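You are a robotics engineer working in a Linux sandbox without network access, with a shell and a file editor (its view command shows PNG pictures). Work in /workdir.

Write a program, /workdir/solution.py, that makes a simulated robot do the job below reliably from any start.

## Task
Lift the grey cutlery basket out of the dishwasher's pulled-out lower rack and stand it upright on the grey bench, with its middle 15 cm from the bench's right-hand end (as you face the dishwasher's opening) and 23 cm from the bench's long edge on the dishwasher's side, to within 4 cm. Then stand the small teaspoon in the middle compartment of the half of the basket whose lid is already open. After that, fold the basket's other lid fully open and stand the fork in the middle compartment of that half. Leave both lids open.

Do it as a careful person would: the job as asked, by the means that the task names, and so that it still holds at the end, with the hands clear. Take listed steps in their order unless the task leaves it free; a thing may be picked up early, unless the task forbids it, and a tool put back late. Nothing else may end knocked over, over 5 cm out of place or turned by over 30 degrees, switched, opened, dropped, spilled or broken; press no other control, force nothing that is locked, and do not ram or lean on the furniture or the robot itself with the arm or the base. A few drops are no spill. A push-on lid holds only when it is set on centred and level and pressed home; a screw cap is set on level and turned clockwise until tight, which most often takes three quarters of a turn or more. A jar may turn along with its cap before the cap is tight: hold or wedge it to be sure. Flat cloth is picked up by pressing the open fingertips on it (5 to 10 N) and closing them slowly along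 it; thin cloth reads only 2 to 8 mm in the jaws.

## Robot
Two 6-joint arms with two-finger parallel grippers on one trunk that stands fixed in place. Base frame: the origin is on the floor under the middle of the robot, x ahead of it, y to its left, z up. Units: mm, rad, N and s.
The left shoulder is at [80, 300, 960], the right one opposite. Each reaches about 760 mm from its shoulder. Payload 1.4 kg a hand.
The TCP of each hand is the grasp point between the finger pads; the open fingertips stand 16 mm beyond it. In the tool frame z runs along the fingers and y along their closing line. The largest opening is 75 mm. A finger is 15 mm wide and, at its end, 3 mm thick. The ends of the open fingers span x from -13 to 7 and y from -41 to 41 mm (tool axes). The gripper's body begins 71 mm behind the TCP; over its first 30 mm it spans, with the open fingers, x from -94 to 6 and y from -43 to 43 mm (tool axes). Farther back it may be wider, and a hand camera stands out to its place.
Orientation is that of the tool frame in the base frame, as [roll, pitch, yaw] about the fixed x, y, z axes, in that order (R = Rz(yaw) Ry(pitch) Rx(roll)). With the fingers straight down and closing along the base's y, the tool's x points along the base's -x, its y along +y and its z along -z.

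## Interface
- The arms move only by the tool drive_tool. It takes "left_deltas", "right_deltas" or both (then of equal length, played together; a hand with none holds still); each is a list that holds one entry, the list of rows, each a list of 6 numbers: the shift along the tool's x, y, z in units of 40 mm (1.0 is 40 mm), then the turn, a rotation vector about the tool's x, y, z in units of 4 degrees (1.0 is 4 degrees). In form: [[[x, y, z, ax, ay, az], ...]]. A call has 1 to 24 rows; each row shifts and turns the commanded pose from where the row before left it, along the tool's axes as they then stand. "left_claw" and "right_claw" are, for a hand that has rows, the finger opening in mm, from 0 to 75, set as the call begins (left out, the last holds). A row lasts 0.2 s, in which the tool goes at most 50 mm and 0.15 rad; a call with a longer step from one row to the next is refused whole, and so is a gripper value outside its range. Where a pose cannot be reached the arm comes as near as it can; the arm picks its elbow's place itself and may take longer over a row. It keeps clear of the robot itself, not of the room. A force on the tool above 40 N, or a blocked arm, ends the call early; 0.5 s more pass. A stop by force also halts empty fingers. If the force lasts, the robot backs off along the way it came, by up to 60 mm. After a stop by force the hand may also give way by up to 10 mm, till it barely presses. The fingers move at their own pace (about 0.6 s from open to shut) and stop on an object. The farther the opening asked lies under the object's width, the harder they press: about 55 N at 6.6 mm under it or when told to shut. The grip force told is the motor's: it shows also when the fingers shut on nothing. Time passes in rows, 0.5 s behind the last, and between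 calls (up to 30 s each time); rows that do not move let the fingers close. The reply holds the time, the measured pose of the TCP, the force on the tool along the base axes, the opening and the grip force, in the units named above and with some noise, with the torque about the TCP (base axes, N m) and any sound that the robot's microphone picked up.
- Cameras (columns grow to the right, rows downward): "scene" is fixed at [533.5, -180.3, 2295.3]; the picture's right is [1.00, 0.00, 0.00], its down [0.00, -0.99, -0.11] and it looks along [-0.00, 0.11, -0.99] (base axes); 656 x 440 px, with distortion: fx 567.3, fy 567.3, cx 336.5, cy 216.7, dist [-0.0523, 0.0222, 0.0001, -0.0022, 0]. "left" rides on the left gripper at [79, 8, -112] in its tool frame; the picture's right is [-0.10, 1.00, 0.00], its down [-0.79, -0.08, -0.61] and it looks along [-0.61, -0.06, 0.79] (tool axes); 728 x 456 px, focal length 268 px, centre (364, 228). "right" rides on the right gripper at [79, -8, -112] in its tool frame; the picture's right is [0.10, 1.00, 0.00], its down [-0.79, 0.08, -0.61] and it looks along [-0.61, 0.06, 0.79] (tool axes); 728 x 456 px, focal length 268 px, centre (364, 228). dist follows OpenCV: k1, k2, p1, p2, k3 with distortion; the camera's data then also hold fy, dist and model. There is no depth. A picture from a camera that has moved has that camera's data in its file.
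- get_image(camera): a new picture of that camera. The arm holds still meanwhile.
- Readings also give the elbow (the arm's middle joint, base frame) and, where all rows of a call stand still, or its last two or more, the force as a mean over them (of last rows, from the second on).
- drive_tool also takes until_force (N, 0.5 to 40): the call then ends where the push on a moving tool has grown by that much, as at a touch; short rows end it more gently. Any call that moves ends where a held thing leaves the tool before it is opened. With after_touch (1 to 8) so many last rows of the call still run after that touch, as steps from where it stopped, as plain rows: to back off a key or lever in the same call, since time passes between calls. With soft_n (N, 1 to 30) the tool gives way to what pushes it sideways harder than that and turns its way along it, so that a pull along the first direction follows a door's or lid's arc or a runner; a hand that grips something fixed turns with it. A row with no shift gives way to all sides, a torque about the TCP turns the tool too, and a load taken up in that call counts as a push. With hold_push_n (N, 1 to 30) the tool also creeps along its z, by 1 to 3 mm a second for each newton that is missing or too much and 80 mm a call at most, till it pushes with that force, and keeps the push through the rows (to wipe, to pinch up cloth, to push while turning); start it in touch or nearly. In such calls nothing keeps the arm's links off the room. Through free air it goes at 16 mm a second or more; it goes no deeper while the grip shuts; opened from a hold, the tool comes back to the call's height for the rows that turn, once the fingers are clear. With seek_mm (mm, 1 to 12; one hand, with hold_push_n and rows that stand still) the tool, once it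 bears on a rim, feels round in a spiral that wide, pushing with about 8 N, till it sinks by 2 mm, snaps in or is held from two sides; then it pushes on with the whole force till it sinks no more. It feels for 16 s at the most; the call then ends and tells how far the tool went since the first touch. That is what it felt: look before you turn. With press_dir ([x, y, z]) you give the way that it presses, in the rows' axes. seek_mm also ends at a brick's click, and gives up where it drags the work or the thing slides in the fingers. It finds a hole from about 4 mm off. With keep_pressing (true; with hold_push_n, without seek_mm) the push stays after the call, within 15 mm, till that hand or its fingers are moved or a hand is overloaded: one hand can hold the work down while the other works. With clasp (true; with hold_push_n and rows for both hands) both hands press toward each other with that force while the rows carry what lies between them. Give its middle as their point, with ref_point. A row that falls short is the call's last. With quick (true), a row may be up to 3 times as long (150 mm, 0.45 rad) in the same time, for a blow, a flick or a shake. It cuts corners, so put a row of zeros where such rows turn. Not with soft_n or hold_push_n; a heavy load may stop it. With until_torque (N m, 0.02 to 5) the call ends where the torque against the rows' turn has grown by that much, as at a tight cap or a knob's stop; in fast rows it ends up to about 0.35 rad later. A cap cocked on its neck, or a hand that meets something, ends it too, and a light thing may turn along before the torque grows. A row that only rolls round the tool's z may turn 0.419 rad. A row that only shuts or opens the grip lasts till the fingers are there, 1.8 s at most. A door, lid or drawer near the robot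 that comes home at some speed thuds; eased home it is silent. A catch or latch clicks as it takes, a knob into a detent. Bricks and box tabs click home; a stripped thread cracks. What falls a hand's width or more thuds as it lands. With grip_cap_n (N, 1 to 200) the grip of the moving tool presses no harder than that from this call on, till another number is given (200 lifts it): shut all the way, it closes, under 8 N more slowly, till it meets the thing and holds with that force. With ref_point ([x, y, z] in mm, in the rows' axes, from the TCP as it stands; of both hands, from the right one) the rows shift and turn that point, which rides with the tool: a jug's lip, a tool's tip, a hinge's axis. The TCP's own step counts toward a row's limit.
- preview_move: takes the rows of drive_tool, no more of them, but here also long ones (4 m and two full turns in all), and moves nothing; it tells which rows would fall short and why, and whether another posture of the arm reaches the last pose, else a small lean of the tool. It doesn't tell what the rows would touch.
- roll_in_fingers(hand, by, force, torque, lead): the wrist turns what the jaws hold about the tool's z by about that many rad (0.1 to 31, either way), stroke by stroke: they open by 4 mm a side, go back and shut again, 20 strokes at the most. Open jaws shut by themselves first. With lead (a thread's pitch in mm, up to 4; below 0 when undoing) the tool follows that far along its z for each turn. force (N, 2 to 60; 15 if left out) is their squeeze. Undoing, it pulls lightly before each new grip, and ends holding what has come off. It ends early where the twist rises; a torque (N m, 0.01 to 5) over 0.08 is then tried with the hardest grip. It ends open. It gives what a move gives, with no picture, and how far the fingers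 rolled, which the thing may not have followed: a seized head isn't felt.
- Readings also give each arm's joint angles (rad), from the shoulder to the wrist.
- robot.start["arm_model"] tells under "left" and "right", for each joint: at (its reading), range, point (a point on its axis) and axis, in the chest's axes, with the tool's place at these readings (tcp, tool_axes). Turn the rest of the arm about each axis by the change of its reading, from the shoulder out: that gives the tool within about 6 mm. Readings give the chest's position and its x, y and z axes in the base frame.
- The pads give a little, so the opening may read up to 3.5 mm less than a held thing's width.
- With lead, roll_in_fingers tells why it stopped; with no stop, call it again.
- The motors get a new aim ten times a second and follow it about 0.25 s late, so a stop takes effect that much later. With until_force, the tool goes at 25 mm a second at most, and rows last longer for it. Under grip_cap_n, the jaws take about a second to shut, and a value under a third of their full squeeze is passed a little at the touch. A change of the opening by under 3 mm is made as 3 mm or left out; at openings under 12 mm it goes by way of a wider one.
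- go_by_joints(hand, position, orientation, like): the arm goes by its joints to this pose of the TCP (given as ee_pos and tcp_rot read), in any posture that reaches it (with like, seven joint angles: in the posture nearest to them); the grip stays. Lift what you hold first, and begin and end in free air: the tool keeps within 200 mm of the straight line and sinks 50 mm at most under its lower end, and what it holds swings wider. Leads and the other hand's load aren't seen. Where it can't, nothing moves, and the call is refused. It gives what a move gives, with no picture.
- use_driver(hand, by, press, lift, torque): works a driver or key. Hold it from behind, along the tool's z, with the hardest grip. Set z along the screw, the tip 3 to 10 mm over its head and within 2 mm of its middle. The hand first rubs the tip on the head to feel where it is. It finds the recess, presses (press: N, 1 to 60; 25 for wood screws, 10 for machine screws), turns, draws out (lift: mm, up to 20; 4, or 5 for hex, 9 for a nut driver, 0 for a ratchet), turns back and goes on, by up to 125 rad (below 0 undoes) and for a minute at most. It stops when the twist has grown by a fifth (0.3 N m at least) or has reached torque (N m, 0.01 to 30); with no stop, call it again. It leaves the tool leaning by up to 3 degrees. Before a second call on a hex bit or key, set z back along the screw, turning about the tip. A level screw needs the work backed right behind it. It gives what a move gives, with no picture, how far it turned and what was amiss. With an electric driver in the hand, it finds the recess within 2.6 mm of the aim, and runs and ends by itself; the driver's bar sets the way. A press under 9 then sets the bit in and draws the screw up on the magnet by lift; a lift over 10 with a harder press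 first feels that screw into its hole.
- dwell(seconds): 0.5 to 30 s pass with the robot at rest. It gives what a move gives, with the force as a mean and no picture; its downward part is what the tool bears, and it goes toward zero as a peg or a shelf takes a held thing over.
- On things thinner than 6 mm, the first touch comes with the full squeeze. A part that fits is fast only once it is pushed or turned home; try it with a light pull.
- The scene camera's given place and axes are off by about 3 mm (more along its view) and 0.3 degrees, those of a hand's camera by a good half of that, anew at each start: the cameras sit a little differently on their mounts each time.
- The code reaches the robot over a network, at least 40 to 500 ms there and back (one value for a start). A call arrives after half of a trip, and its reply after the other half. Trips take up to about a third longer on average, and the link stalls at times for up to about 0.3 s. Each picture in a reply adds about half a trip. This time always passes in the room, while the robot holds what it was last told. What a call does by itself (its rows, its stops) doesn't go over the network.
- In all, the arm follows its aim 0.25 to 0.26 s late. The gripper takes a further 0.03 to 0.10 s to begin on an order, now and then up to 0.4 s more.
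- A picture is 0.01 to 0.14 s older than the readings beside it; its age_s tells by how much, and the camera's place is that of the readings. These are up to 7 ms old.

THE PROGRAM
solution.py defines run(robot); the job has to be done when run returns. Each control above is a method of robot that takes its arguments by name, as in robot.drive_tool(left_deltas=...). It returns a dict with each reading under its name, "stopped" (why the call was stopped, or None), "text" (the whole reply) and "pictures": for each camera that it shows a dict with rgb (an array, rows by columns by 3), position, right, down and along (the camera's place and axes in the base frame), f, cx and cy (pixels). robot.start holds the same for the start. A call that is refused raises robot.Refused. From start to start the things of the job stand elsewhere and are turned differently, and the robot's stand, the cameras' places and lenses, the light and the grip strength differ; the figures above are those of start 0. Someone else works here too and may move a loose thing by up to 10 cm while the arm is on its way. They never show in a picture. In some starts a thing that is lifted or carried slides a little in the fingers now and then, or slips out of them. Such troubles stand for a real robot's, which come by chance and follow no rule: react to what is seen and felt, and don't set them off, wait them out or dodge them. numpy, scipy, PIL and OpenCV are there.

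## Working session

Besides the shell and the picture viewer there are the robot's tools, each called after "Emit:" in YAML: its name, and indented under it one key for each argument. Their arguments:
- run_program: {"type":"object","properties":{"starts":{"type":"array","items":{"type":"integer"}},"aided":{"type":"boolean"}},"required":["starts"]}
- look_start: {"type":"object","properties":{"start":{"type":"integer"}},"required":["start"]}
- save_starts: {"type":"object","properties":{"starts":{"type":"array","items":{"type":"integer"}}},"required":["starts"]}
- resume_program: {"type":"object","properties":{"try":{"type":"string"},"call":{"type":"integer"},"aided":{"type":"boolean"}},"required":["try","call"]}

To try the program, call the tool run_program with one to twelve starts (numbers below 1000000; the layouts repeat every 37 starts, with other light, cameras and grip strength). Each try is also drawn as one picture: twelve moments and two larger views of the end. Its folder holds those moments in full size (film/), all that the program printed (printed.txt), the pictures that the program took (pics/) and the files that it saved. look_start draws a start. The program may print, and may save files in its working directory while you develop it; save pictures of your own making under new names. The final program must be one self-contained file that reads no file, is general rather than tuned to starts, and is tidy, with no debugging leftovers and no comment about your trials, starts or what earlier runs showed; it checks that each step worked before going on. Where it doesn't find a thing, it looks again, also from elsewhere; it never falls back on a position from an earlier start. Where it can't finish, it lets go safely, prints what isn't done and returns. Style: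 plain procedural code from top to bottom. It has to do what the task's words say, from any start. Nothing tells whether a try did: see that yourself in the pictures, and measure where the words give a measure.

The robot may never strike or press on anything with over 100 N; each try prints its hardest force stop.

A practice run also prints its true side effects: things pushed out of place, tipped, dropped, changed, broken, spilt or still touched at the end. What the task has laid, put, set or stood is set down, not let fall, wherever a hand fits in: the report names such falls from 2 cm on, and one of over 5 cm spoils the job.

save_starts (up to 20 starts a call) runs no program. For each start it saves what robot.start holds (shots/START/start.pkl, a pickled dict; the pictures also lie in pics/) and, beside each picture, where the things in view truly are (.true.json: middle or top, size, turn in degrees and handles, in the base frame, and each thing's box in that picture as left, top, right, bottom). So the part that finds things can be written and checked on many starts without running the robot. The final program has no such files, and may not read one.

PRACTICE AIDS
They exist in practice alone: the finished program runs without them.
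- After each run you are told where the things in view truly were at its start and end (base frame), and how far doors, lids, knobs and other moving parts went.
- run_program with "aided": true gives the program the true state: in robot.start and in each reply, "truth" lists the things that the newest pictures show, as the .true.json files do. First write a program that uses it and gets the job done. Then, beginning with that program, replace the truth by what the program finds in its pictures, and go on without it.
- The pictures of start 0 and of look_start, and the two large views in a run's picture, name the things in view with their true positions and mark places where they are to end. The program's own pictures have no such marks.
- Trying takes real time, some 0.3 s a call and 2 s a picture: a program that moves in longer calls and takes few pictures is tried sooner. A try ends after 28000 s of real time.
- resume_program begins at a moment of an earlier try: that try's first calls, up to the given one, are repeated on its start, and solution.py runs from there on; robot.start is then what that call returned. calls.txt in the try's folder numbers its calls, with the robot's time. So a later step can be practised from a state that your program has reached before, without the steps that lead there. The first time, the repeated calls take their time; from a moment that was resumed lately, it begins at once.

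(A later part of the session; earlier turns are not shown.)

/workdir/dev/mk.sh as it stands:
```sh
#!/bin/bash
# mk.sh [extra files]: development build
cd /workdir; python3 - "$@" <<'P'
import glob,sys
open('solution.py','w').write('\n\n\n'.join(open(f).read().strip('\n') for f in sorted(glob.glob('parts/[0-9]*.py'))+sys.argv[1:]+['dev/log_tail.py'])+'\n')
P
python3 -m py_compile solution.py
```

```bash
cd /workdir; cat parts/60_cutlery* parts/90_run*; cat dev/log_tail.py
```

```text
# ---------------------------------------------------------------- the cutlery

def piece_grips(places, slopes):
    """Tool poses in a lying piece's frame, with the fingertips and nothing else on the bench at places along it.

    The fingers point toward the head and down by the slopes.
    """
    place, slope, roll = combinations(places, np.array(slopes) * DEG, [np.pi, 0])
    grips = pose_of(np.c_[place, 0 * place, 7 * np.abs(np.cos(slope))], pointing(0 * slope, slope, roll)) @ pose_of(-FINGERTIP)
    balls = hand_balls(0)[16:]
    return grips[(apply_each(grips, balls[:, :3])[..., 2] - balls[:, 3] - 0.08 * norm(balls[:, :3] - FINGERTIP, axis=1)).min(1) > 0]


def end_grips(name):
    """Grips near the handle's end, from which the piece can be lowered into the basket."""
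    return piece_grips(END_GRIPS[name], [56, 48, 64, 74])


def relay_grips(name):
    """Grips for laying the piece elsewhere."""
    return piece_grips(RELAY_GRIPS[name], [48, 56, 64, 74, 82, 90, 98, 106, 116, 124, 132])


def head_of(name):
    return CUTLERY[name][-1] * [1, 0, 1]


def pick_marks(hand, name, places, grips):
    """Marks for taking or laying the piece at each place with each grip; at a pinch the fingers may push the other piece aside."""
    poses, skip = (places[:, None] @ grips).reshape(-1, 4, 4), CUTLERY if WORLD['setbacks'] > 3 else [name]
    return ease(hand, raised(poses, (-12, 40, 90)), obstacles(hand, skip=('bench', *skip)), 50).reshape(len(places), -1)


def poised(name, poses):
    """Tool poses from which the piece goes into the basket: over its half's rim, well away from lid and handle."""
    return shifted(poses, WORLD['basket'][:3, :3] @ [25 * HALF[name], 0, 150])


def plan_standing(hand, name, grip, rounds=3, slack=0):
    """The mark and the tool's pose in the basket's frame at which the piece, so gripped, stands best in its compartment.

    A try tells how the piece leans and is turned, and where its head is.
    The head is aimed at the outer part of the compartment, because it tends to droop inward in the fingers.
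    It counts against a pose if the hand's camera does not see the piece or the basket's handle on the way.
    With slack, for a basket that stands close to the robot, the piece may lean more and its head may stay higher.
    """
    boxes, load = obstacles(hand, skip=('bench',)), carried(name, grip)

    def rate(tries, first):
        rot = spin(tries[:, :3] * [1, 1, 0]) @ turn(2, tries[:, 2]) @ turn(1, np.pi / 2)
        poses = WORLD['basket'] @ pose_of(tries[:, 3:] * [HALF[name], 1, 1] - rot @ head_of(name), rot) @ grip
        ways = poses[:, None] if first else np.concatenate([raised(poses, range(0, 126, 25)), poised(name, poses[:, None])], 1)
        marks = ease(hand, ways, boxes, 24, load) - 5 * ~handle_in_view(hand, poised(name, poses)) - 3 * (grip[2, 0] < 0)
        twist = norm(spin_vector(poses[:, :3, :3] @ tool_aimed(hand)[:3, :3].T), axis=1) if ARM[hand]['holds'] else 0
        return marks - 10 * np.square(tries[:, :2]).sum(1) + 0.15 * tries[:, 3] - 0.2 * tries[:, 5] - rounds / 2 * twist, marks, poses

    low = np.array([-0.35, -0.35, -3.5, 46, -10, 7]) - slack * np.array([0.08, 0, 0, 0, 3, 0])
    high = np.array([0.35, 0.35, 3.5, 58, 10, 17]) + slack * np.array([0.08, 0, 0, 0, 3, 8])
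    mark, pose = search(rate, low, high, [0.08, 0.08, 0.25, 4, 5, 3], 2500 + 5000 * slack, rounds)
    return mark, inv(WORLD['basket']) @ pose


def standing_options(name):
    """(mark, hand, grip) for the ways to stand the piece in the basket that are about as good as the best, which is first."""
    options = [(plan_standing(hand, name, grip)[0], hand, grip) for hand in SIDE for grip in end_grips(name)]
    options.sort(key=lambda option: -option[0])
    return [option for option in options if option[0] > min(options[0][0] - 1.5, 9)]


def sight_held_piece(hand):
    """Looks how the piece sits in the hand, and notes that if it shows clearly; gives the picture."""
    name, grip = ARM[hand]['holds'], ARM[hand]['grip']
    check_grip(hand, name)
    cam = look(hand)
    tool = cam['pose'] @ inv(ARM[hand]['mount'])
    pose, strength = track_piece(cam, name, tool @ inv(grip), apply(grip, FINGERTIP), [7, 1.5, 0.5, 0.01, 0.004, 0.025])
    change = inv(tool @ inv(grip)) @ pose  #D
    print('in hand', round(float(strength), 2), change[:3, 3], spin_vector(change[:3, :3]) / DEG)  #D
    if strength > 0.4:
        note_hold(hand, name, inv(pose) @ tool)
    return cam


def pick_up(hand, name, hold, skew=np.eye(4)):
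    """Takes the piece from the bench."""
    park(other(hand))
    lying, grip = WORLD['lying'][name], skew @ hold
    over = shifted(lying @ grip, [0, 0, 70])
    set_claw(hand, 75)
    cam = look_from(hand, (over @ ARM[hand]['mount'])[:3, 3], apply(lying, CUTLERY[name][[0, -1]] * [1.1, 0, 1]), joints_to_reach(hand, over))
    finds = [pose for merit, kind, pose in find_cutlery(cam, lying[:3, 3], 130, 7) if kind == name and merit > 0.22]
    if not finds:
        del WORLD['lying'][name]
        raise Setback('the %s is not where it was' % name)
    WORLD['lying'][name] = lying = finds[0]
    print(name, 'seen', lying[:3, 3], heading(lying[:, 0]) / DEG)  #D
    if pick_marks(hand, name, lying[None], grip[None]).max() < 0:
        raise Setback('the %s cannot be taken that way' % name)
    travel(hand, shifted(lying @ grip, [0, 0, 45]), claw=50)
    glide(hand, shifted(lying @ grip, [0, 0, 24]), step=12, within=1.5)
    lying, strength = track_piece(look(hand), name, WORLD['lying'].pop(name), np.zeros(3), [4, 3, 1.5, 1e-3, 1e-3, 0.03])
    print(name, 'tracked', lying[:3, 3], heading(lying[:, 0]) / DEG, strength)  #D
    if strength < 0.06:
        raise Setback('the %s is not where it was' % name)
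    glide(hand, shifted(lying @ grip, [0, 0, 14]), step=12, within=1.5)
    sink_to_touch(hand, 48, BENCH_TOP + grip[2, 3])
    show(hand, 'touch')  #D
    take_hold(hand, name, hold)
    print('sits', (inv(lying) @ tool_now(hand))[:3, 3], grip[:3, 3], NOW[hand + '_opening'])  #D
    glide(hand, shifted(tool_aimed(hand), [0, 0, 80]), step=12)
    check_grip(hand, name, fresh=True)
    sight_held_piece(hand)


def lay_down(hand, place):
    name, pose = ARM[hand]['holds'], place @ ARM[hand]['grip']
    travel(hand, shifted(pose, [0, 0, 60]))
    glide(hand, shifted(pose, [0, 0, 22]), step=12)
    check_grip(hand, name)
    sink_to_touch(hand, 60, pose[2, 3])
    let_go(hand, 40)
    WORLD['lying'][name] = place
    glide(hand, shifted(tool_aimed(hand), [0, 0, 70]), step=15, within=None)


def taking_marks(hand, name):
    """For each relay grip, the best mark for taking the piece where it lies, and the skew at which the hand comes for it.

    The closing fingers turn the piece by that skew and may roll it over, so a skew never gets a good mark.
    """
    lying, grips, angles = WORLD['lying'][name], relay_grips(name), np.arange(-45, 46, 15)[:, None]
    tips = (grips @ pose_of(FINGERTIP))[:, :3, 3]
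    skews = upright(tips, angles * DEG) @ pose_of(-tips)
    marks = pick_marks(hand, name, lying[None], (skews @ grips).reshape(-1, 4, 4)).reshape(len(angles), -1)
    room = room_to_stand(name, lying @ skews.reshape(-1, 4, 4)).reshape(marks.shape)
    marks = np.minimum(marks, np.where(angles, 11, 36)) - 0.1 * np.abs(angles) - np.maximum(min(room_to_stand(name, lying[None])[0], 5) - room, 0)
    return marks.max(0), skews[marks.argmax(0), range(len(grips))]


def best_relay(name, places, ready):
    """The mark, hand, grip, skew and place for laying the piece at one of the places; ready marks each for what follows."""
    lying, grips, plans = WORLD['lying'][name], relay_grips(name), []
    awkward = 8 * np.abs(grips[:, 0, 2]) + 3 * ((grips @ pose_of(FINGERTIP))[:, 0, 3] > -40) + whim(len(grips))
    for hand in SIDE:
        taking, skews = taking_marks(hand, name)
        laying = np.minimum(pick_marks(hand, name, places, grips), 36)
        marks = np.minimum(np.minimum(taking, laying), ready[:, None])
        worth = marks + 0.3 * (taking + laying) + 0.7 * np.minimum(ready, 50)[:, None] - awkward - 100 * (marks < 3)
        place, grip = np.unravel_index(np.argmax(worth - 0.02 * norm(places[:, None, :3, 3] - lying[:3, 3], axis=2)), worth.shape)
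        plans.append((marks[place, grip], hand, grips[grip], skews[grip], places[place]))
    return max(plans, key=lambda plan: plan[0])


def free_places(name, step, turn_step):
    """Poses on the bench with room for the piece."""
    x, y, yaw = combinations(np.arange(60, 480, step), np.arange(60, 700, step), np.arange(0, 360, turn_step) * DEG)
    places = WORLD['bench'] @ upright(np.c_[x, y, 0 * x], yaw)
    return places[room_to_stand(name, places) > 36]


def ready_places(name, options):
    """The places from which one of the options takes the piece most easily, and their marks."""
    places = free_places(name, 15, 5)
    marks = np.max([pick_marks(hand, name, places, grip[None])[:, 0] for _, hand, grip in options[:3]], 0)
    best = np.argsort(-marks)[:150]
    return places[best], marks[best]


def plan_relay(name, places, ready):
    """Like best_relay; where no grip will do for that, for a place on the way."""
    direct = best_relay(name, places, ready)
    if direct[0] > min(10, 0.5 * ready.max()):
        return direct
    midway, grips = free_places(name, 60, 30), relay_grips(name)
    onward = [np.minimum(pick_marks(hand, name, midway, grips), np.minimum(pick_marks(hand, name, places, grips), ready[:, None]).max(0))
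              for hand in SIDE]
    return max(direct, best_relay(name, midway, np.max(onward, (0, 2)) - 4), key=lambda plan: plan[0])


def make_room(name, first_stand):
    """Lays the piece elsewhere if the basket would be set down on it, or would make it hard to take."""
    later = {'basket': WORLD['stand'], 'lids': BOTH_OPEN, 'standing': {'teaspoon': -1} if name == 'fork' else {}}
    feet, balls = (inv([first_stand, WORLD['stand']]), np.array([(81, 113, 30)] * 2)), balls_of(name)[:, :3]
    room = box_distance(feet, apply(WORLD['lying'][name], balls)).min()
    now = max(taking_marks(hand, name)[0].max() for hand in SIDE)
    then = max(supposing(later, taking_marks, hand, name)[0].max() for hand in SIDE)
    print('room for', name, now, then, room)  #D
    if room < 12 or then < min(now - 5, 18):
        places = supposing(later, free_places, name, 60, 30)
        ready = np.max([supposing(later, pick_marks, hand, name, places, relay_grips(name)) for hand in SIDE], (0, 2))
        free = np.minimum(room_to_stand(name, places), box_distance(feet, apply_each(places, balls)).min(1))
        mark, hand, grip, skew, place = best_relay(name, places, np.minimum(ready, free) - 10)
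        print('early relay', name, mark, hand, place[:3, 3], heading(place[:, 0]) / DEG, grip[:3, 2], heading(skew[:, 0]) / DEG)  #D
        if mark > (0 if room < 12 else then):
            pick_up(hand, name, grip, skew)
            lay_down(hand, place)
        elif room < 0:
            raise Setback('the %s lies where the basket is to stand' % name)


def poise_piece(hand):
    """Brings the held piece over its compartment; gives the tool's pose in the basket's frame at which it will stand there."""
    name = ARM[hand]['holds']
    within_basket = plan_standing(hand, name, ARM[hand]['grip'])[1]
    measure_basket(hand, poised(name, WORLD['basket'] @ within_basket))
    check_grip(hand, name)
    travel(hand, poised(name, WORLD['basket'] @ within_basket))
    cam = sight_held_piece(hand)
    if handle_in_view(hand, tool_now(hand)[None])[0]:
        confirm_basket(cam, 0.5)
    for slack in range(3):
        mark, within_basket = plan_standing(hand, name, ARM[hand]['grip'], 6, slack)
        print('standing', mark, within_basket[:3, 3], slack)  #D
        if mark > 4:
            break
    if mark < -3:
        raise Setback('the %s does not fit in as it is held' % name)
    if apart(poised(name, WORLD['basket'] @ within_basket), tool_aimed(hand), 100) > 25:
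        travel(hand, poised(name, WORLD['basket'] @ within_basket), within=None)
    glide(hand, shifted(WORLD['basket'] @ within_basket, [0, 0, 135]), step=12)
    if handle_in_view(hand, tool_now(hand)[None])[0]:
        note_basket(look(hand), 0.5)
    return within_basket


def foot_in_basket(hand):
    return apply(inv(WORLD['basket']) @ held_pose(hand), head_of(ARM[hand]['holds']))


def lower_piece(hand, pose):
    """Lowers the held piece, head first, to the floor of its compartment, or nearly so where the arm goes no deeper."""
    name, highest = ARM[hand]['holds'], 26
    try:
        for height in (125, 90, 50, 15):
            glide(hand, shifted(pose, [0, 0, height]), step=10, within=1.5 if height > 50 else None)
            show(hand, 'foot %s' % foot_in_basket(hand))  #D
            if lag(hand) > 12:
                raise Setback('the %s meets something on its way in' % name)
        rest = foot_in_basket(hand)[2] - 8
        sink_to_touch(hand, rest + 42, tool_now(hand)[2, 3] - rest)
    except OutOfReach:
        highest = 38 + WORLD['setbacks']
    show(hand, 'touch %s %s' % (foot_in_basket(hand), highest))  #D
    x, y, z = foot_in_basket(hand)
    if abs(x - 41 * HALF[name]) > 38 or abs(y) > 28 or not -12 < z < highest:
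        raise Setback('the %s is not on the floor of its compartment' % name)


def put_in_basket(hand):
    """Stands the held piece in its compartment; if it slips out while its head is still above the walls, it is looked for."""
    name = ARM[hand]['holds']
    within_basket = poise_piece(hand)
    pose = WORLD['basket'] @ within_basket
    check_grip(hand, name)
    try:
        lower_piece(hand, pose)
    except Setback:
        if NOW[hand + '_opening'] > EMPTY and 'left the tool' not in str(NOW['stopped']):
            raise
        print('The %s slipped out of the fingers on its way into the compartment.' % name)
        show(hand, 'slipped %s' % foot_in_basket(hand))  #D
    inside = foot_in_basket(hand)[2] < 80
    let_go(hand, 24)
    glide(hand, shifted(pose, [0, 0, 125]), step=10, within=None)
    if inside or not find_piece(name):
        WORLD['standing'][name] = HALF[name]


def stand_piece(name):
    """Sees to it that the piece stands in the middle compartment of its half."""
    relaid = False
    for _ in range(4):
        if name in WORLD['standing']:
            return
        find_missing_pieces()
        if name not in WORLD['lying']:
            raise Setback('the %s is not to be seen on the bench' % name)
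        place_basket()
        options = standing_options(name)
        marks = np.minimum([pick_marks(hand, name, WORLD['lying'][name][None], grip[None]).max() for _, hand, grip in options], 30)
        print(name, 'options', ' '.join('%.0f%s%.0f/%.0f%s' % (m, h[0], np.arcsin(-g[2, 2]) / DEG, apply(g, FINGERTIP)[0], 'u' if g[2, 0] < 0 else '') for m, h, g in options), np.array(marks))  #D
        able = marks > (3 if relaid else 12)
        if able.any():
            _, hand, grip = options[np.argmax(marks + 2 * np.array([option[0] for option in options]) + whim(len(options)) + 100 * able)]
            pick_up(hand, name, grip)
            put_in_basket(hand)
        else:
            mark, hand, grip, skew, place = plan_relay(name, *ready_places(name, options))
            print('relay', name, mark, hand, place[:3, 3], heading(place[:, 0]) / DEG, grip[:3, 2], heading(skew[:, 0]) / DEG)  #D
            if mark < 0:
                del WORLD['lying'][name]
                raise Setback('the %s is out of reach' % name)
            pick_up(hand, name, grip, skew)
            lay_down(hand, place)
            relaid = True
    raise Setback('the %s is not in the basket' % name)
# ---------------------------------------------------------------- the job

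def get_bearings():
    """Surveys the room, calibrates both arms, and notes where the cutlery lies."""
    survey()
    for hand in SIDE:
        look(hand)
    find_missing_pieces()


def check_the_end():
    """Makes sure that the lids are still open and the basket in its place."""
    for half in (1, -1):
        open_lid(half)
    place_basket()


def recover():
    for hand in SIDE:
        for _ in range(3):
            try:
                come_free(hand)
                break
            except Exception as trouble:
                print('While coming free:', trouble)


def attempt(step, *args):
    """Runs a step, and after a setback again; tells whether it was done."""
    for setbacks in range(10):
        WORLD['setbacks'] = setbacks
        try:
            if any(arm['holds'] for arm in ARM.values()):
                raise Setback('a hand is not free')
            step(*args)
            return True
        except Exception as trouble:
            print('Setback:', trouble)
            _note(trouble)  #D
            recover()
    return False


def run(robot):
    NOW.update(robot.start)
    WORLD.update(robot=robot, aside=0, lying={}, standing={}, lids={1: 0, -1: LID_OPEN})
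    for hand in SIDE:
        mount = inv(read_pose(hand)) @ camera_of(robot.start, hand)['pose']
        ARM[hand] = {'offset': np.zeros(6), 'sightings': [], 'mount': mount, 'claw': 75, 'holds': None, 'load': NO_LOAD, 'trail': []}
        rest_where_it_is(hand)
    steps = [('find the dishwasher, the basket and the bench', get_bearings),
             ('stand the basket on the bench', place_basket),
             ('see that the first lid is open', open_lid, -1),
             ('stand the teaspoon in the basket', stand_piece, 'teaspoon'),
             ('open the second lid', open_lid, 1),
             ('stand the fork in the basket', stand_piece, 'fork'),
             ('check the result', check_the_end)]
    while steps and attempt(*steps[0][1:]):
        steps.pop(0)
    for hand in SIDE:
        attempt(park, hand)
    print('Not done: ' + '; '.join(step[0] for step in steps) if steps else 'Done.')


# ---- development only
import pickle as _pickle, traceback as _tb
np.set_printoptions(precision=1, suppress=True, linewidth=170)
_LOG = []
class _Spy:
    def __init__(s, robot): s.r = robot; s.start = robot.start; s.Refused = robot.Refused; s.n = 0
    def __getattr__(s, name):
        def call(**k):
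            if name == 'get_image' and sum(e['call'] == name for e in _LOG) > 80: raise KeyError('too many pictures')
            r = getattr(s.r, name)(**k); s.n += 1
            import copy, sys
            f = sys._getframe(1); where = []
            while f and f.f_code.co_name != 'run': where.append(f.f_code.co_name); f = f.f_back
            _LOG.append(dict(n=s.n, call=name, args=k, reply=r, now={a: b for a, b in NOW.items() if a not in ('pictures', 'truth')}, arm=copy.deepcopy(ARM), world=copy.deepcopy({a: b for a, b in WORLD.items() if a != 'robot'}), where=where[::-1]))
            return r
        return call
def show(hand, tag=''):
    T, A = tool_now(hand), tool_aimed(hand)
    print(len(_LOG), tag, hand[0], 't', NOW['t'], 'p', T[:3, 3], 'err', T[:3, 3] - A[:3, 3], spin_vector(T[:3, :3] @ A[:3, :3].T) / DEG, 'F', NOW[hand + '_force'], 'open', NOW[hand + '_opening'])
_SEEN = []
def _note(trouble):
    print('   at call', len(_LOG), 't', NOW['t'], [f.name for f in _tb.extract_tb(trouble.__traceback__)][1:])
    _SEEN.append(str(trouble)[:32])
    if not isinstance(trouble, (Setback, WORLD['robot'].Refused)) or _SEEN.count(_SEEN[-1]) >= 5: raise trouble
_run = run
def run(robot):
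    try: _run(_Spy(robot))
    except Exception: print(_tb.format_exc())
    finally: _pickle.dump((robot.start, _LOG), open('log.pkl', 'wb'))
```

```bash
cd /workdir; sed -i 's/for e in _LOG) > 80/for e in _LOG) > 120/' dev/log_tail.py; dev/mk.sh; cp -r parts parts_v42; wc -l solution.py
```

```text
1902 solution.py
```

Emit:
run_program:
  starts: [1090,1045,1186,134,59,1011,1023,1052,1067,1109,1131,1163]
  aided: true

```text
start 1090: the program ran to its end; ended at 220 s after 83 calls; force stops 0; side effects: basket tipped; basket was dropped, not set down; cutlery basket was let fall 26 cm into its place; picture: runs/042_start1090/film.png
truly, at the start (base frame, mm): cutlery basket middle [696.0, -236.0, 946.0], turned 165.0 degrees; loading bench top [1000.0, 85.0, 710.0], turned -180.0 degrees; teaspoon middle [413.0, 182.0, 717.0], turned -103.0 degrees; basket middle left well top [734.0, -246.0, 840.0], turned 165.0 degrees; right basket lid middle [649.0, -224.0, 965.0], turned to -0.0 degrees (shut 0.0, open 86.0); fork middle [229.0, 208.0, 721.0], turned -56.0 degrees; basket middle right well top [659.0, -226.0, 840.0], turned 165.0 degrees; steel dishwasher lower rack middle [710.0, -292.0, 880.0], slid to 525.0 (shut 0.0, open 525.0); left basket lid middle [710.0, -240.0, 1001.0], turned to 86.0 degrees (shut 0.0, open 86.0); steel dishwasher door middle [717.0, -266.0, 764.0], turned to 90.0 degrees (shut 0.0, open 90.0)
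truly, at the end (base frame, mm): cutlery basket middle [350.0, 148.0, 801.0], turned -109.0 degrees; loading bench top [1000.0, 85.0, 710.0], turned -180.0 degrees; teaspoon middle [414.0, 195.0, 720.0], turned -99.0 degrees; basket middle left well top [317.0, 52.0, 751.0], turned -109.0 degrees; right basket lid middle [354.0, 161.0, 851.0], turned to -0.0 degrees (shut 0.0, open 86.0); fork middle [288.0, 251.0, 721.0], turned 61.0 degrees; basket middle right well top [314.0, 44.0, 829.0], turned -109.0 degrees; left basket lid middle [369.0, 201.0, 792.0], turned to 85.3 degrees (shut 0.0, open 86.0)
truly, parts that move: right basket lid turns from 0 (shut) to 86 (open) degrees: -0 at the start, -0 to -0 on the way, -0 at the end; steel dishwasher lower rack slides from 0 (shut) to 525 (open) mm: 525 at the start, 525 to 525 on the way, 525 at the end; left basket lid turns from 0 (shut) to 86 (open) degrees: 86 at the start, 82.1 to 86 on the way, 85.3 at the end; steel dishwasher door turns from 0 (shut) to 90 (open) degrees: 90 at the start, 90 to 90 on the way, 90 at the end; steel dishwasher tablet cover slides from 0 (shut) to 66 (open) mm: 66 at the start, 66 to 66 on the way, 66 at the end; steel dishwasher cover release key slides from 0 (shut) to 2 (open) mm: -0 at the start, -0 to -0 on the way, -0 at the end
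0.  35. 205.] [ 0.   0.6 -0.8] room 22.615081787109375 [323.2 -38.4 722. ]
basket seen None [21.8 -5.7 10. ]
Setback: the left hand does not see the basket where it was
   at call 68 t 181.8 ['place_basket', 'shift_basket', 'measure_basket', 'confirm_basket']
basket off by [ 30.8 254.2  -0.1]
shift 13 13 22.499999999999993 left [  0.  35. 205.] [ 0.   0.5 -0.9] room 22.615081787109375 [323.2 -38.4 722. ]
basket seen None [ 33.9 -25.6  13. ]
Setback: the left hand does not see the basket where it was
   at call 73 t 192.3 ['place_basket', 'shift_basket', 'measure_basket', 'confirm_basket']
basket off by [ 32.9 252.4  -0. ]
shift 13 13 24.869697850114967 left [  0.  35. 205.] [ 0.   0.3 -0.9] room 22.615081787109375 [323.2 -38.4 722. ]
basket seen None [6.9 0.6 3. ]
Setback: the left hand does not see the basket where it was
   at call 78 t 204.6 ['place_basket', 'shift_basket', 'measure_basket', 'confirm_basket']
basket off by [ 33.  252.5  -0.1]
shift 13 13 24.869697850114967 left [  0.  35. 205.] [ 0.   0.3 -0.9] room 22.615081787109375 [323.2 -38.4 722. ]
basket seen None [ 14.1 -10.6   2. ]
Setback: the left hand does not see the basket where it was
   at call 83 t 218.3 ['place_basket', 'shift_basket', 'measure_basket', 'confirm_basket']
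Traceback (most recent call last):
  File "solution.py", line 1900, in run
    try: _run(_Spy(robot))
         ~~~~^^^^^^^^^^^^^
  File "solution.py", line 1867, in run
    while steps and attempt(*steps[0][1:]):
                    ~~~~~~~^^^^^^^^^^^^^^^
  File "solution.py", line 1848, in attempt
    _note(trouble)  #D
    ~~~~~^^^^^^^^^
  File "solution.py", line 1897, in _note
    if not isinstance(trouble, (Setback, WORLD['robot'].Refused)) or _SEEN.count(_SEEN[-1]) >= 5: raise trouble
                                                                                                  ^^^^^^^^^^^^^
  File "solution.py", line 1844, in attempt
    step(*args)
    ~~~~^^^^^^^
  File "solution.py", line 1444, in place_basket
    shift_basket()
    ~~~~~~~~~~~~^^
  File "solution.py", line 1390, in shift_basket
    measure_basket(hand, backed(from_above @ grip, 45))
    ~~~~~~~~~~~~~~^^^^^^^^^^^^^^^^^^^^^^^^^^^^^^^^^^^^^
  File "solution.py", line 1139, in measure_basket
    confirm_basket(cam)
    ~~~~~~~~~~~~~~^^^^^
  File "solution.py", line 1125, in confirm_basket
    raise Setback('the %s hand does not see the basket where it was' % cam['name'])
<run_path>.Setback: the left hand does not see the basket where it was

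start 1045: the program ran to its end; ended at 394 s after 218 calls; force stops 0; side effects: none; picture: runs/042_start1045/film.png
truly, at the start (base frame, mm): cutlery basket middle [696.0, -236.0, 946.0], turned 165.0 degrees; loading bench top [1000.0, 85.0, 710.0], turned -180.0 degrees; teaspoon middle [460.0, 351.0, 717.0], turned 83.0 degrees; basket middle left well top [734.0, -246.0, 840.0], turned 165.0 degrees; right basket lid middle [649.0, -224.0, 965.0], turned to -0.0 degrees (shut 0.0, open 86.0); fork middle [241.0, 358.0, 721.0], turned -93.0 degrees; basket middle right well top [659.0, -226.0, 840.0], turned 165.0 degrees; steel dishwasher lower rack middle [710.0, -292.0, 880.0], slid to 525.0 (shut 0.0, open 525.0); left basket lid middle [710.0, -240.0, 1001.0], turned to 86.0 degrees (shut 0.0, open 86.0); steel dishwasher door middle [717.0, -266.0, 764.0], turned to 90.0 degrees (shut 0.0, open 90.0)
truly, at the end (base frame, mm): cutlery basket middle [330.0, -43.0, 819.0], turned -104.0 degrees; loading bench top [1000.0, 85.0, 710.0], turned -180.0 degrees; teaspoon middle [350.0, -8.0, 779.0], turned 103.0 degrees; right basket lid middle [327.0, -58.0, 874.0], turned to 86.0 degrees (shut 0.0, open 86.0); fork middle [320.0, -82.0, 809.0], turned -98.0 degrees; basket middle right well top [321.0, -81.0, 713.0], turned -104.0 degrees; left basket lid middle [334.0, -29.0, 874.0], turned to 86.0 degrees (shut 0.0, open 86.0)
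truly, parts that move: right basket lid turns from 0 (shut) to 86 (open) degrees: -0 at the start, -0 to 86 on the way, 86 at the end; steel dishwasher lower rack slides from 0 (shut) to 525 (open) mm: 525 at the start, 525 to 525 on the way, 525 at the end; left basket lid turns from 0 (shut) to 86 (open) degrees: 86 at the start, 85.9 to 86 on the way, 86 at the end; steel dishwasher door turns from 0 (shut) to 90 (open) degrees: 90 at the start, 90 to 90 on the way, 90 at the end; steel dishwasher tablet cover slides from 0 (shut) to 66 (open) mm: 66 at the start, 66 to 66 on the way, 66 at the end; steel dishwasher cover release key slides from 0 (shut) to 2 (open) mm: -0 at the start, -0 to -0 on the way, -0 at the end
ept r t 220.2 p [317.3 -78.2 908.7] err [ 0.7  0.1 -1. ] [0.  0.3 0. ] F [0.0, -1.3, -1.2] open 0.0
basket off by [-0.4 11.2 -0. ]
basket seen [-2.8  3.3  7.8] [ 66.5 -40.6  24. ]
lid 1 85.75 0.50825894 [208.4  19.3 321.3]
basket off by [-0.4 11.  -0. ]
fork options 14r64/-56 13r64/-72 13r56/-72 13r56/-56 12r74/-56 10r56/-72u 10r48/-56u 10r48/-72u 10r64/-56u [-255.2 -255.2 -255.2 -255.2 -255.2 -255.2 -255.2 -255.2 -255.2]
relay fork 23.70343017578125 left [434.1 182.7 710. ] 0.0 [-0.1  0.  -1. ] 0.0
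fork seen [236.7 373.6 713.4] -93.23893258422552
fork tracked [239.2 372.8 712.1] -93.2920659939776 0.42233725442344283
138 touch l t 264.0 p [240.8 429.  727.1] err [-1.6 -0.5  7.8] [ 0.1  0.6 -0.5] F [-3.7, -3.6, 24.1] open 49.2
sits [-57.4   3.3  14.7] [-56.7   0.   17.2] 9.9
in hand 0.0 [0. 0. 0.] [-0.  0.  0.]
basket off by [ 0. 11. -0.]
fork options 14r64/-56 13r64/-72 13r56/-56 13r56/-72 12r74/-56 10r48/-56u 10r48/-72u 9r64/-56u [  17.    23.2   18.5   25.2    5.5   30.    24.2 -255.2]
fork seen [435.7 192.6 717.2] -0.46325267399797476
fork tracked [433.  188.5 717.5] -0.7687100478931782 0.36639943952191834
182 touch r t 334.2 p [355.2 192.  728.1] err [0.6 2.4 9.8] [ 0.4 -0.2 -0.1] F [-2.0, -6.0, 3.7] open 49.8
sits [-77.    6.5  10.8] [-78.5   0.   18.9] 9.9
in hand 0.65 [-2.3 -4.4  0.4] [-0.  -0.1 -2.5]
basket seen [-1.  -1.4  8.3] [ 69.5 -72.7  22. ]
in hand 0.58 [-10.3   0.2  -0.1] [-0.3  0.   0.5]
basket seen [  0.9 -11.5   3.1] [ 72.7 -89.4  21. ]
standing 13.494964599609375 [ 55.9   2.7 170.7] 0
basket seen [-2.7  5.2  0.2] [ 67.3 -63.1  24. ]
197 foot [ 58.5   2.5 132.4] r t 358.8 p [ 318.1 -101.8 1015.7] err [ 1.  -0.6  0.2] [-0.1 -0.  -0.1] F [1.3, 0.2, 2.5] open 9.9
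198 foot [58.6  0.5 96.9] r t 360.2 p [ 315.8 -101.3  980.2] err [-1.2 -0.1 -0.3] [-0.1 -0.   0. ] F [0.4, -0.9, 1.4] open 9.9
199 foot [57.9  1.1 57.2] r t 361.9 p [ 316.4 -100.7  940.5] err [-0.6  0.5  0. ] [-0.1 -0.   0.1] F [-0.2, -0.6, 1.5] open 9.9
200 foot [58.2  1.6 21.9] r t 363.3 p [ 316.4 -101.   905.2] err [-0.7  0.2 -0.4] [-0.1 -0.1  0. ] F [0.4, -0.3, 4.0] open 9.9
205 touch [49.8  0.8  8.5] 26 r t 367.6 p [316.7 -96.6 891.9] err [-0.4  4.5  6.3] [ 1.3 -0.4  0.8] F [0.5, -1.0, 5.2] open 9.9
basket off by [-0.1 11.1 -0. ]
basket seen [-2.1 -0.1  7.3] [ 75.2 -48.2  24. ]
lid 1 88.75 0.4765424 [275.9  15.  320.7]
basket off by [-0.4 10.9 -0. ]
basket seen [ 2.1 -1.1  2.2] [75.   7.4 24. ]
lid -1 89.5 0.7705548 [-223.8  -10.6  321.5]
basket off by [-0.2 11.  -0. ]
Done.

start 1186: the program ran to its end; ended at 643 s after 297 calls; force stops 0; side effects: none; picture: runs/042_start1186/film.png
truly, at the start (base frame, mm): cutlery basket middle [696.0, -236.0, 946.0], turned 165.0 degrees; loading bench top [1000.0, 85.0, 710.0], turned -180.0 degrees; teaspoon middle [483.0, 158.0, 717.0], turned 2.0 degrees; right basket lid middle [649.0, -224.0, 965.0], turned to -0.0 degrees (shut 0.0, open 86.0); fork middle [302.0, 244.0, 721.0], turned 28.0 degrees; steel dishwasher lower rack middle [710.0, -292.0, 880.0], slid to 525.0 (shut 0.0, open 525.0); left basket lid middle [710.0, -240.0, 1001.0], turned to 86.0 degrees (shut 0.0, open 86.0); steel dishwasher door middle [717.0, -266.0, 764.0], turned to 90.0 degrees (shut 0.0, open 90.0)
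truly, at the end (base frame, mm): cutlery basket middle [333.0, -43.0, 819.0], turned -104.0 degrees; loading bench top [1000.0, 85.0, 710.0], turned -180.0 degrees; teaspoon middle [334.0, -4.0, 779.0], turned 51.0 degrees; basket middle left well top [343.0, -6.0, 713.0], turned -104.0 degrees; right basket lid middle [330.0, -58.0, 874.0], turned to 86.0 degrees (shut 0.0, open 86.0); fork middle [328.0, -80.0, 809.0], turned -108.0 degrees; basket middle right well top [324.0, -81.0, 713.0], turned -104.0 degrees; left basket lid middle [337.0, -29.0, 874.0], turned to 86.0 degrees (shut 0.0, open 86.0)
truly, parts that move: right basket lid turns from 0 (shut) to 86 (open) degrees: -0 at the start, -0 to 86 on the way, 86 at the end; steel dishwasher lower rack slides from 0 (shut) to 525 (open) mm: 525 at the start, 525 to 525 on the way, 525 at the end; left basket lid turns from 0 (shut) to 86 (open) degrees: 86 at the start, 85.3 to 86 on the way, 86 at the end; steel dishwasher door turns from 0 (shut) to 90 (open) degrees: 90 at the start, 90 to 90 on the way, 90 at the end; steel dishwasher tablet cover slides from 0 (shut) to 66 (open) mm: 66 at the start, 66 to 66 on the way, 66 at the end; steel dishwasher cover release key slides from 0 (shut) to 2 (open) mm: -0 at the start, -0 to -0 on the way, -0 at the end
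9 p [322.7 -77.8 911.4] err [-1.4 -1.3 -0.9] [0.1 0.4 0.1] F [-1.7, -2.2, 2.1] open 0.0
basket off by [-1.7 11.3  0. ]
basket seen [ 0.3 -5.5 -1.3] [ 77.3 -29.7  24. ]
lid 1 85.0 0.56031173 [204.9  11.4 330.9]
basket off by [-1.8 11.3  0. ]
fork options 14r64/-72 13r56/-56 13r64/-56 13r56/-72 12r74/-56 10r56/-56u 10r56/-72u 10r64/-56u 10r48/-72u 10r48/-56u [ -92.6  -99.4  -98.3  -93.3 -100.7  -37.4  -38.8  -52.5  -41.9  -41.9]
relay fork 21.422637939453125 left [386.6 165.4 710. ] 0.0 [-0.1  0.  -1. ] 0.0
fork seen [292.8 233.8 714.1] 26.87745641022304
fork tracked [291.6 241.9 712.4] 26.981548339238042 0.4128714464710888
217 touch l t 490.8 p [269.  230.4 721. ] err [0.4 0.2 5.4] [-0.1  0.   0.5] F [-1.8, -0.7, 9.8] open 49.8
sits [-25.    0.4   8.5] [-25.7   0.   17.2] 7.8
in hand 0.6 [0.4 1.4 0.1] [-0.2 -0.1  0.5]
basket off by [-1.9 11.3  0. ]
fork options 14r64/-72 13r56/-56 13r64/-56 13r56/-72 12r74/-56 10r56/-56u 10r64/-56u 10r48/-72u [  5.4   2.4  21.4 -13.6  16.3  -0.7   8.7 -23.3]
fork seen [409.3 170.5 723.8] -0.05710583836262703
fork tracked [406.9 169.  726.4] -0.5383497877748412 0.2527456130810085
259 touch r t 568.8 p [348.2 170.1 743.4] err [ 1.6  0.5 20.2] [-0.8 -1.9 -0.4] F [-3.6, -6.6, 7.8] open 49.7
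sits [-57.3   6.6  16.6] [-60.3   0.   18.8] 9.7
in hand 0.71 [ 2.2 -1.6  0.1] [-0.2  0.  -1. ]
basket seen [ 1.  -6.6 -6. ] [ 63.3 -67.9  23. ]
in hand 0.42 [-12.5   0.5   0.2] [ 0.1 -0.1  0.1]
basket seen [ 0.3  0.2 -1.8] [ 61.8 -41.9  23. ]
standing 13.5218505859375 [ 54.8  -0.  154.6] 0
basket seen [-1.2 -1.1  0.9] [ 58.8 -54.1  23. ]
275 foot [ 58.8  -1.2 131.4] r t 597.4 p [ 326.7 -103.5  982.5] err [ 0.1 -0.2 -0.6] [-0.2  0.1 -0.2] F [0.2, 1.2, 0.7] open 9.6
276 foot [58.3 -0.8 97.6] r t 599.2 p [ 326.7 -103.1  948.7] err [0.1 0.2 0.6] [-0.2 -0.1 -0.1] F [0.6, -1.1, 1.1] open 9.6
277 foot [58.2 -1.  56.8] r t 601.0 p [ 326.6 -102.7  907.9] err [-0.   0.6 -0.3] [-0.3  0.   0. ] F [0.9, 1.1, 1.4] open 9.6
278 foot [58.6 -1.1 21.9] r t 602.7 p [ 326.1 -103.1  873. ] err [-0.5  0.2 -0.1] [-0.3 -0.1 -0. ] F [-1.6, -0.3, 2.5] open 9.6
284 touch [34.5  4.2 19.2] 26 r t 610.0 p [330.7 -91.8 870.1] err [ 4.  11.5 20.9] [ 3.8 -2.7  2.4] F [-0.6, -0.6, 8.2] open 9.4
basket off by [-1.9 11.4  0. ]
basket seen [ 0.5 -6.9 -4.7] [ 60.3 -31.4  23. ]
lid 1 85.75 0.5836487 [207.5  -5.7 291.6]
basket off by [-1.8 11.4  0. ]
basket seen [-15.3  -3.9   0.3] [76.3 42.8 24. ]
lid -1 91.0 0.7877309 [-263.6   22.   301.2]
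basket off by [-2.  11.4  0. ]
Done.

start 134: the program ran to its end; ended at 667 s after 343 calls; force stops 0; side effects: none; picture: runs/042_start134/film.png
truly, at the start (base frame, mm): cutlery basket middle [361.0, -695.0, 946.0], turned 120.0 degrees; loading bench top [803.0, -682.0, 710.0], turned 135.0 degrees; teaspoon middle [547.0, -156.0, 717.0], turned -123.0 degrees; right basket lid middle [336.0, -653.0, 965.0], turned to -0.0 degrees (shut 0.0, open 86.0); fork middle [419.0, 12.0, 721.0], turned 76.0 degrees; basket middle right well top [341.0, -661.0, 840.0], turned 120.0 degrees; left basket lid middle [368.0, -707.0, 1001.0], turned to 86.0 degrees (shut 0.0, open 86.0); steel dishwasher lower rack middle [331.0, -744.0, 880.0], slid to 525.0 (shut 0.0, open 525.0); steel dishwasher door middle [354.0, -731.0, 764.0], turned to 90.0 degrees (shut 0.0, open 90.0); steel dishwasher tablet cover middle [552.0, -584.0, 814.0], slid to 66.0 (shut 0.0, open 66.0)
truly, at the end (base frame, mm): cutlery basket middle [244.0, -281.0, 819.0], turned 0.0 degrees; loading bench top [803.0, -682.0, 710.0], turned 135.0 degrees; teaspoon middle [210.0, -273.0, 777.0], turned -129.0 degrees; right basket lid middle [259.0, -281.0, 874.0], turned to 86.0 degrees (shut 0.0, open 86.0); fork middle [309.0, -261.0, 802.0], turned -116.0 degrees; basket middle right well top [283.0, -281.0, 713.0], turned 0.0 degrees; left basket lid middle [230.0, -281.0, 874.0], turned to 85.9 degrees (shut 0.0, open 86.0)
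truly, parts that move: right basket lid turns from 0 (shut) to 86 (open) degrees: -0 at the start, -0 to 86 on the way, 86 at the end; left basket lid turns from 0 (shut) to 86 (open) degrees: 86 at the start, 85.7 to 86 on the way, 85.9 at the end; steel dishwasher lower rack slides from 0 (shut) to 525 (open) mm: 525 at the start, 525 to 525 on the way, 525 at the end; steel dishwasher door turns from 0 (shut) to 90 (open) degrees: 90 at the start, 90 to 90 on the way, 90 at the end; steel dishwasher tablet cover slides from 0 (shut) to 66 (open) mm: 66 at the start, 66 to 66 on the way, 66 at the end; steel dishwasher cover release key slides from 0 (shut) to 2 (open) mm: -0 at the start, -0 to -0 on the way, -0 at the end
1]
basket seen [1.6 1.7 4.7] [91.2 59.1 24. ]
lid 1 -0.5 0.7362958 [206.9 199.  287.1]
lid plan 5.934640479750739 left [-34.1 -45.5  -4.7] -0.949782675309341
lid shift 0.096938774 [-14.3   0.6  -3.8] [2.7 6.  8.8]
233 swept l t 456.9 p [ 274.7 -268.1  911. ] err [ 0.2  0.1 -1. ] [0.1 0.1 0.2] F [6.6, -9.1, -3.6] open 0.0
basket off by [ 8.7 26.8  0. ]
basket seen [-1.1 -0.2  4.8] [94.5 58.4 24. ]
lid 1 85.75 0.73391235 [143.2 181.4 356.5]
basket off by [ 8.7 27.3  0. ]
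fork options 14l64/-56 13l56/-56 10l74/-56 9l56/-72 [-255.2 -255.2 -255.2 -255.2]
relay fork 36.0 left [423.    5.6 710. ] -125.00000000000003 [-0.1  0.  -1. ] 0.0
fork seen [418.4   9.  712.7] 76.04135798292707
fork tracked [418.5   9.7 711.8] 75.96600766442155 0.3814402011899932
261 touch l t 519.3 p [408.9 -41.3 729.6] err [ 2.8 -1.7 11.3] [-0.1 -0.4  0.4] F [-6.1, 5.6, 4.8] open 50.0
sits [-52.6  -3.8  17.9] [-50.8   0.   16.4] 9.1
in hand 0.52 [ 2.2  0.3 -0.5] [-0.2  0.1  1.3]
basket off by [ 8.9 27.   0. ]
fork options 14l64/-56 13l56/-56 10l74/-56 9l56/-72 [30.  27.9 30.  19.4]
fork seen [423.    5.8 711.3] -125.65064785485026
fork tracked [422.3   9.1 711.4] -126.05251917028166 0.35904439074048344
298 touch l t 582.6 p [460.1  58.2 728.6] err [2.3 0.3 8.5] [-0.2 -0.5  0.2] F [-7.3, 1.9, 5.3] open 50.0
sits [-61.1  -0.9  17. ] [-60.3   0.   18.8] 9.8
in hand 0.57 [ 2.7 -0.3 -0.4] [-0.3  0.1  0.2]
basket seen [-3.9 -0.3 12. ] [ 77.2 -65.2  22. ]
in hand 0.46 [-1.4 -0.6 -0.1] [-0.2  0.  -0.2]
basket seen [ 8.7  1.8 -4.5] [95.  14.8 17. ]
standing 14.204864501953125 [ 61.4  29.6 163.5] 0
317 foot [ 51.9   2.1 131.7] l t 615.7 p [ 306.  -250.1 1007.9] err [ 0.3  0.1 -0.3] [-0.  -0.1  0.2] F [1.8, -1.8, 0.6] open 9.8
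319 foot [52.1  1.9 97.1] l t 618.3 p [ 306.  -250.1  973.3] err [0.4 0.1 0.1] [-0.1 -0.2  0. ] F [0.0, -0.9, 1.4] open 9.8
320 foot [51.6  2.3 57.4] l t 620.2 p [ 305.5 -249.8  933.6] err [-0.2  0.4  0.4] [-0.2 -0.2  0. ] F [0.9, -0.8, 3.0] open 9.8
321 foot [51.7  2.3 21.9] l t 621.8 p [ 305.7 -249.9  898.1] err [ 0.   0.2 -0.1] [-0.1 -0.2  0.2] F [-0.4, 1.2, 2.3] open 9.8
329 touch [53.6 -3.4 -1.3] 26 l t 630.3 p [ 306.2 -252.4  874.3] err [ 0.5 -2.2  8.1] [-1.4 -0.8 -0.2] F [0.4, 0.9, 3.4] open 9.8
basket off by [ 8.8 27.2  0. ]
basket seen [0.4 1.6 6.1] [94.5 26.7 24. ]
lid 1 86.5 0.5261948 [134.2 232.2 396.9]
basket off by [ 8.8 27.3  0. ]
basket seen [-4.8  2.1  3.6] [ 64.7 -91.8  24. ]
lid -1 90.25 0.45406348 [-205.3    1.3  342.5]
basket off by [ 8.9 27.1  0. ]
Done.

start 59: the program ran to its end; ended at 741 s after 450 calls; force stops 0; side effects: none; picture: runs/042_start59/film.png
truly, at the start (base frame, mm): cutlery basket middle [361.0, -695.0, 946.0], turned 120.0 degrees; loading bench top [803.0, -682.0, 710.0], turned 135.0 degrees; teaspoon middle [562.0, -62.0, 717.0], turned 178.0 degrees; basket middle left well top [380.0, -728.0, 840.0], turned 120.0 degrees; right basket lid middle [336.0, -653.0, 965.0], turned to -0.0 degrees (shut 0.0, open 86.0); fork middle [373.0, -83.0, 721.0], turned 131.0 degrees; left basket lid middle [368.0, -707.0, 1001.0], turned to 86.0 degrees (shut 0.0, open 86.0); steel dishwasher lower rack middle [331.0, -744.0, 880.0], slid to 525.0 (shut 0.0, open 525.0); steel dishwasher door middle [354.0, -731.0, 764.0], turned to 90.0 degrees (shut 0.0, open 90.0); steel dishwasher tablet cover middle [552.0, -584.0, 814.0], slid to 66.0 (shut 0.0, open 66.0)
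truly, at the end (base frame, mm): cutlery basket middle [255.0, -286.0, 819.0], turned 5.0 degrees; loading bench top [803.0, -682.0, 710.0], turned 135.0 degrees; teaspoon middle [219.0, -288.0, 776.0], turned -77.0 degrees; right basket lid middle [270.0, -285.0, 874.0], turned to 86.0 degrees (shut 0.0, open 86.0); fork middle [317.0, -296.0, 800.0], turned 93.0 degrees; basket middle right well top [294.0, -283.0, 713.0], turned 5.0 degrees; left basket lid middle [241.0, -288.0, 874.0], turned to 85.9 degrees (shut 0.0, open 86.0)
truly, parts that move: right basket lid turns from 0 (shut) to 86 (open) degrees: -0 at the start, -0 to 86 on the way, 86 at the end; left basket lid turns from 0 (shut) to 86 (open) degrees: 86 at the start, 81.4 to 86 on the way, 85.9 at the end; steel dishwasher lower rack slides from 0 (shut) to 525 (open) mm: 525 at the start, 525 to 525 on the way, 525 at the end; steel dishwasher door turns from 0 (shut) to 90 (open) degrees: 90 at the start, 90 to 90 on the way, 90 at the end; steel dishwasher tablet cover slides from 0 (shut) to 66 (open) mm: 66 at the start, 66 to 66 on the way, 66 at the end; steel dishwasher cover release key slides from 0 (shut) to 2 (open) mm: -0 at the start, -0 to -0 on the way, -0 at the end
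 l t 541.5 p [ 397.8 -129.6  724.1] err [ 1.9 -1.8  7.8] [-0.3 -0.7  0. ] F [-3.7, 5.2, 5.4] open 49.8
sits [-49.6   2.8  18. ] [-46.3   0.   16.1] 9.1
in hand 0.41 [ 7.7 -1.2 -0.4] [-0.4  0.3 -1.4]
basket off by [20.9 20.9  0.1]
fork options 14l56/-56 13l64/-56 11l74/-56 10l56/-72 [30. 30. 30. 30.]
fork seen [375.3 -51.7 706.6] -126.98543901823724
fork tracked [373.7 -47.  706.1] -128.0217235782985 0.23253223142501156
362 touch l t 595.2 p [412.8   1.5 721.3] err [ 0.7 -0.6  6.4] [0.3 0.2 0.2] F [-7.9, 2.4, 5.2] open 49.8
sits [-62.7   1.7  15.4] [-62.5   0.   18.9] 9.5
in hand 0.65 [ 1.1 -0.8 -0.2] [ 0.1  0.  -0.1]
Setback: the left arm finds no place to look from
   at call 367 t 600.6 ['stand_piece', 'put_in_basket', 'poise_piece', 'measure_basket', 'look_from']
find fork [462.1  40.3 710. ] [('fork', np.float64(0.28), array([379., -54.])), ('fork', np.float64(0.2), array([443.,  38.])), ('fork', np.float64(0.08), array([463.,  27.]))]
basket off by [20.9 20.9  0.1]
fork options 14l56/-56 13l64/-56 11l74/-56 10l56/-72 [30. 30. 30. 30.]
fork seen [379.9 -50.3 705.8] -126.4292144224422
fork tracked [376.9 -45.8 706. ] -127.80704636451905 0.23139548324266435
407 touch l t 670.8 p [415.9   3.  721.2] err [ 0.7 -0.6  6.3] [-0.   0.1 -0. ] F [-6.1, 3.0, 4.7] open 49.8
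sits [-62.7   0.9  15.6] [-62.5   0.   18.9] 9.5
in hand 0.67 [ 3.3  0.2 -0.4] [ 0.1 -0.   0.4]
basket seen [-8.5 -4.9  5.9] [  60.4 -116.5   17. ]
in hand 0.37 [-1.2 -0.5  0.1] [ 0.  -0.  -0.8]
basket seen [ 8.4 13.8  1.2] [92.7 28.3 18. ]
standing 14.084503173828125 [ 57.2  32.2 168.6] 0
422 foot [ 50.5   0.9 134. ] l t 696.7 p [ 309.9 -249.2 1010.6] err [-0.7  0.   0.7] [-0.1  0.1  0. ] F [6.1, -6.2, 1.0] open 9.5
426 foot [51.7  1.6 97.1] l t 700.7 p [ 310.  -248.5  973.7] err [-0.5  0.7 -1.2] [-0.1 -0.3 -0.2] F [-4.1, 7.2, -0.5] open 9.5
427 foot [50.8  0.8 60.6] l t 702.1 p [ 309.4 -249.8  937.2] err [-1.2 -0.6  2.3] [-0.  -0.2 -0.2] F [0.4, 0.2, 2.3] open 9.5
428 foot [50.9  1.5 26.8] l t 703.6 p [ 309.7 -249.2  903.5] err [-0.9  0.   3.5] [-0.  -0.1 -0.2] F [1.0, -1.6, 1.3] open 9.5
436 touch [53.  -0.4 -3.2] 26 l t 710.5 p [ 311.3 -250.3  873.3] err [ 0.7 -1.   5.4] [-0.3 -0.4 -0.2] F [-3.3, 3.1, 3.2] open 9.5
basket off by [21.  20.6  0.1]
basket seen [2.2 8.6 7.3] [84.8 56.4 22. ]
lid 1 85.75 0.40569022 [213.6 263.  286. ]
basket off by [20.9 20.5  0.1]
basket seen [  1.    3.  -14.4] [ 60. -79.  21.]
lid -1 87.25 0.5879942 [-207.3    5.5  337.3]
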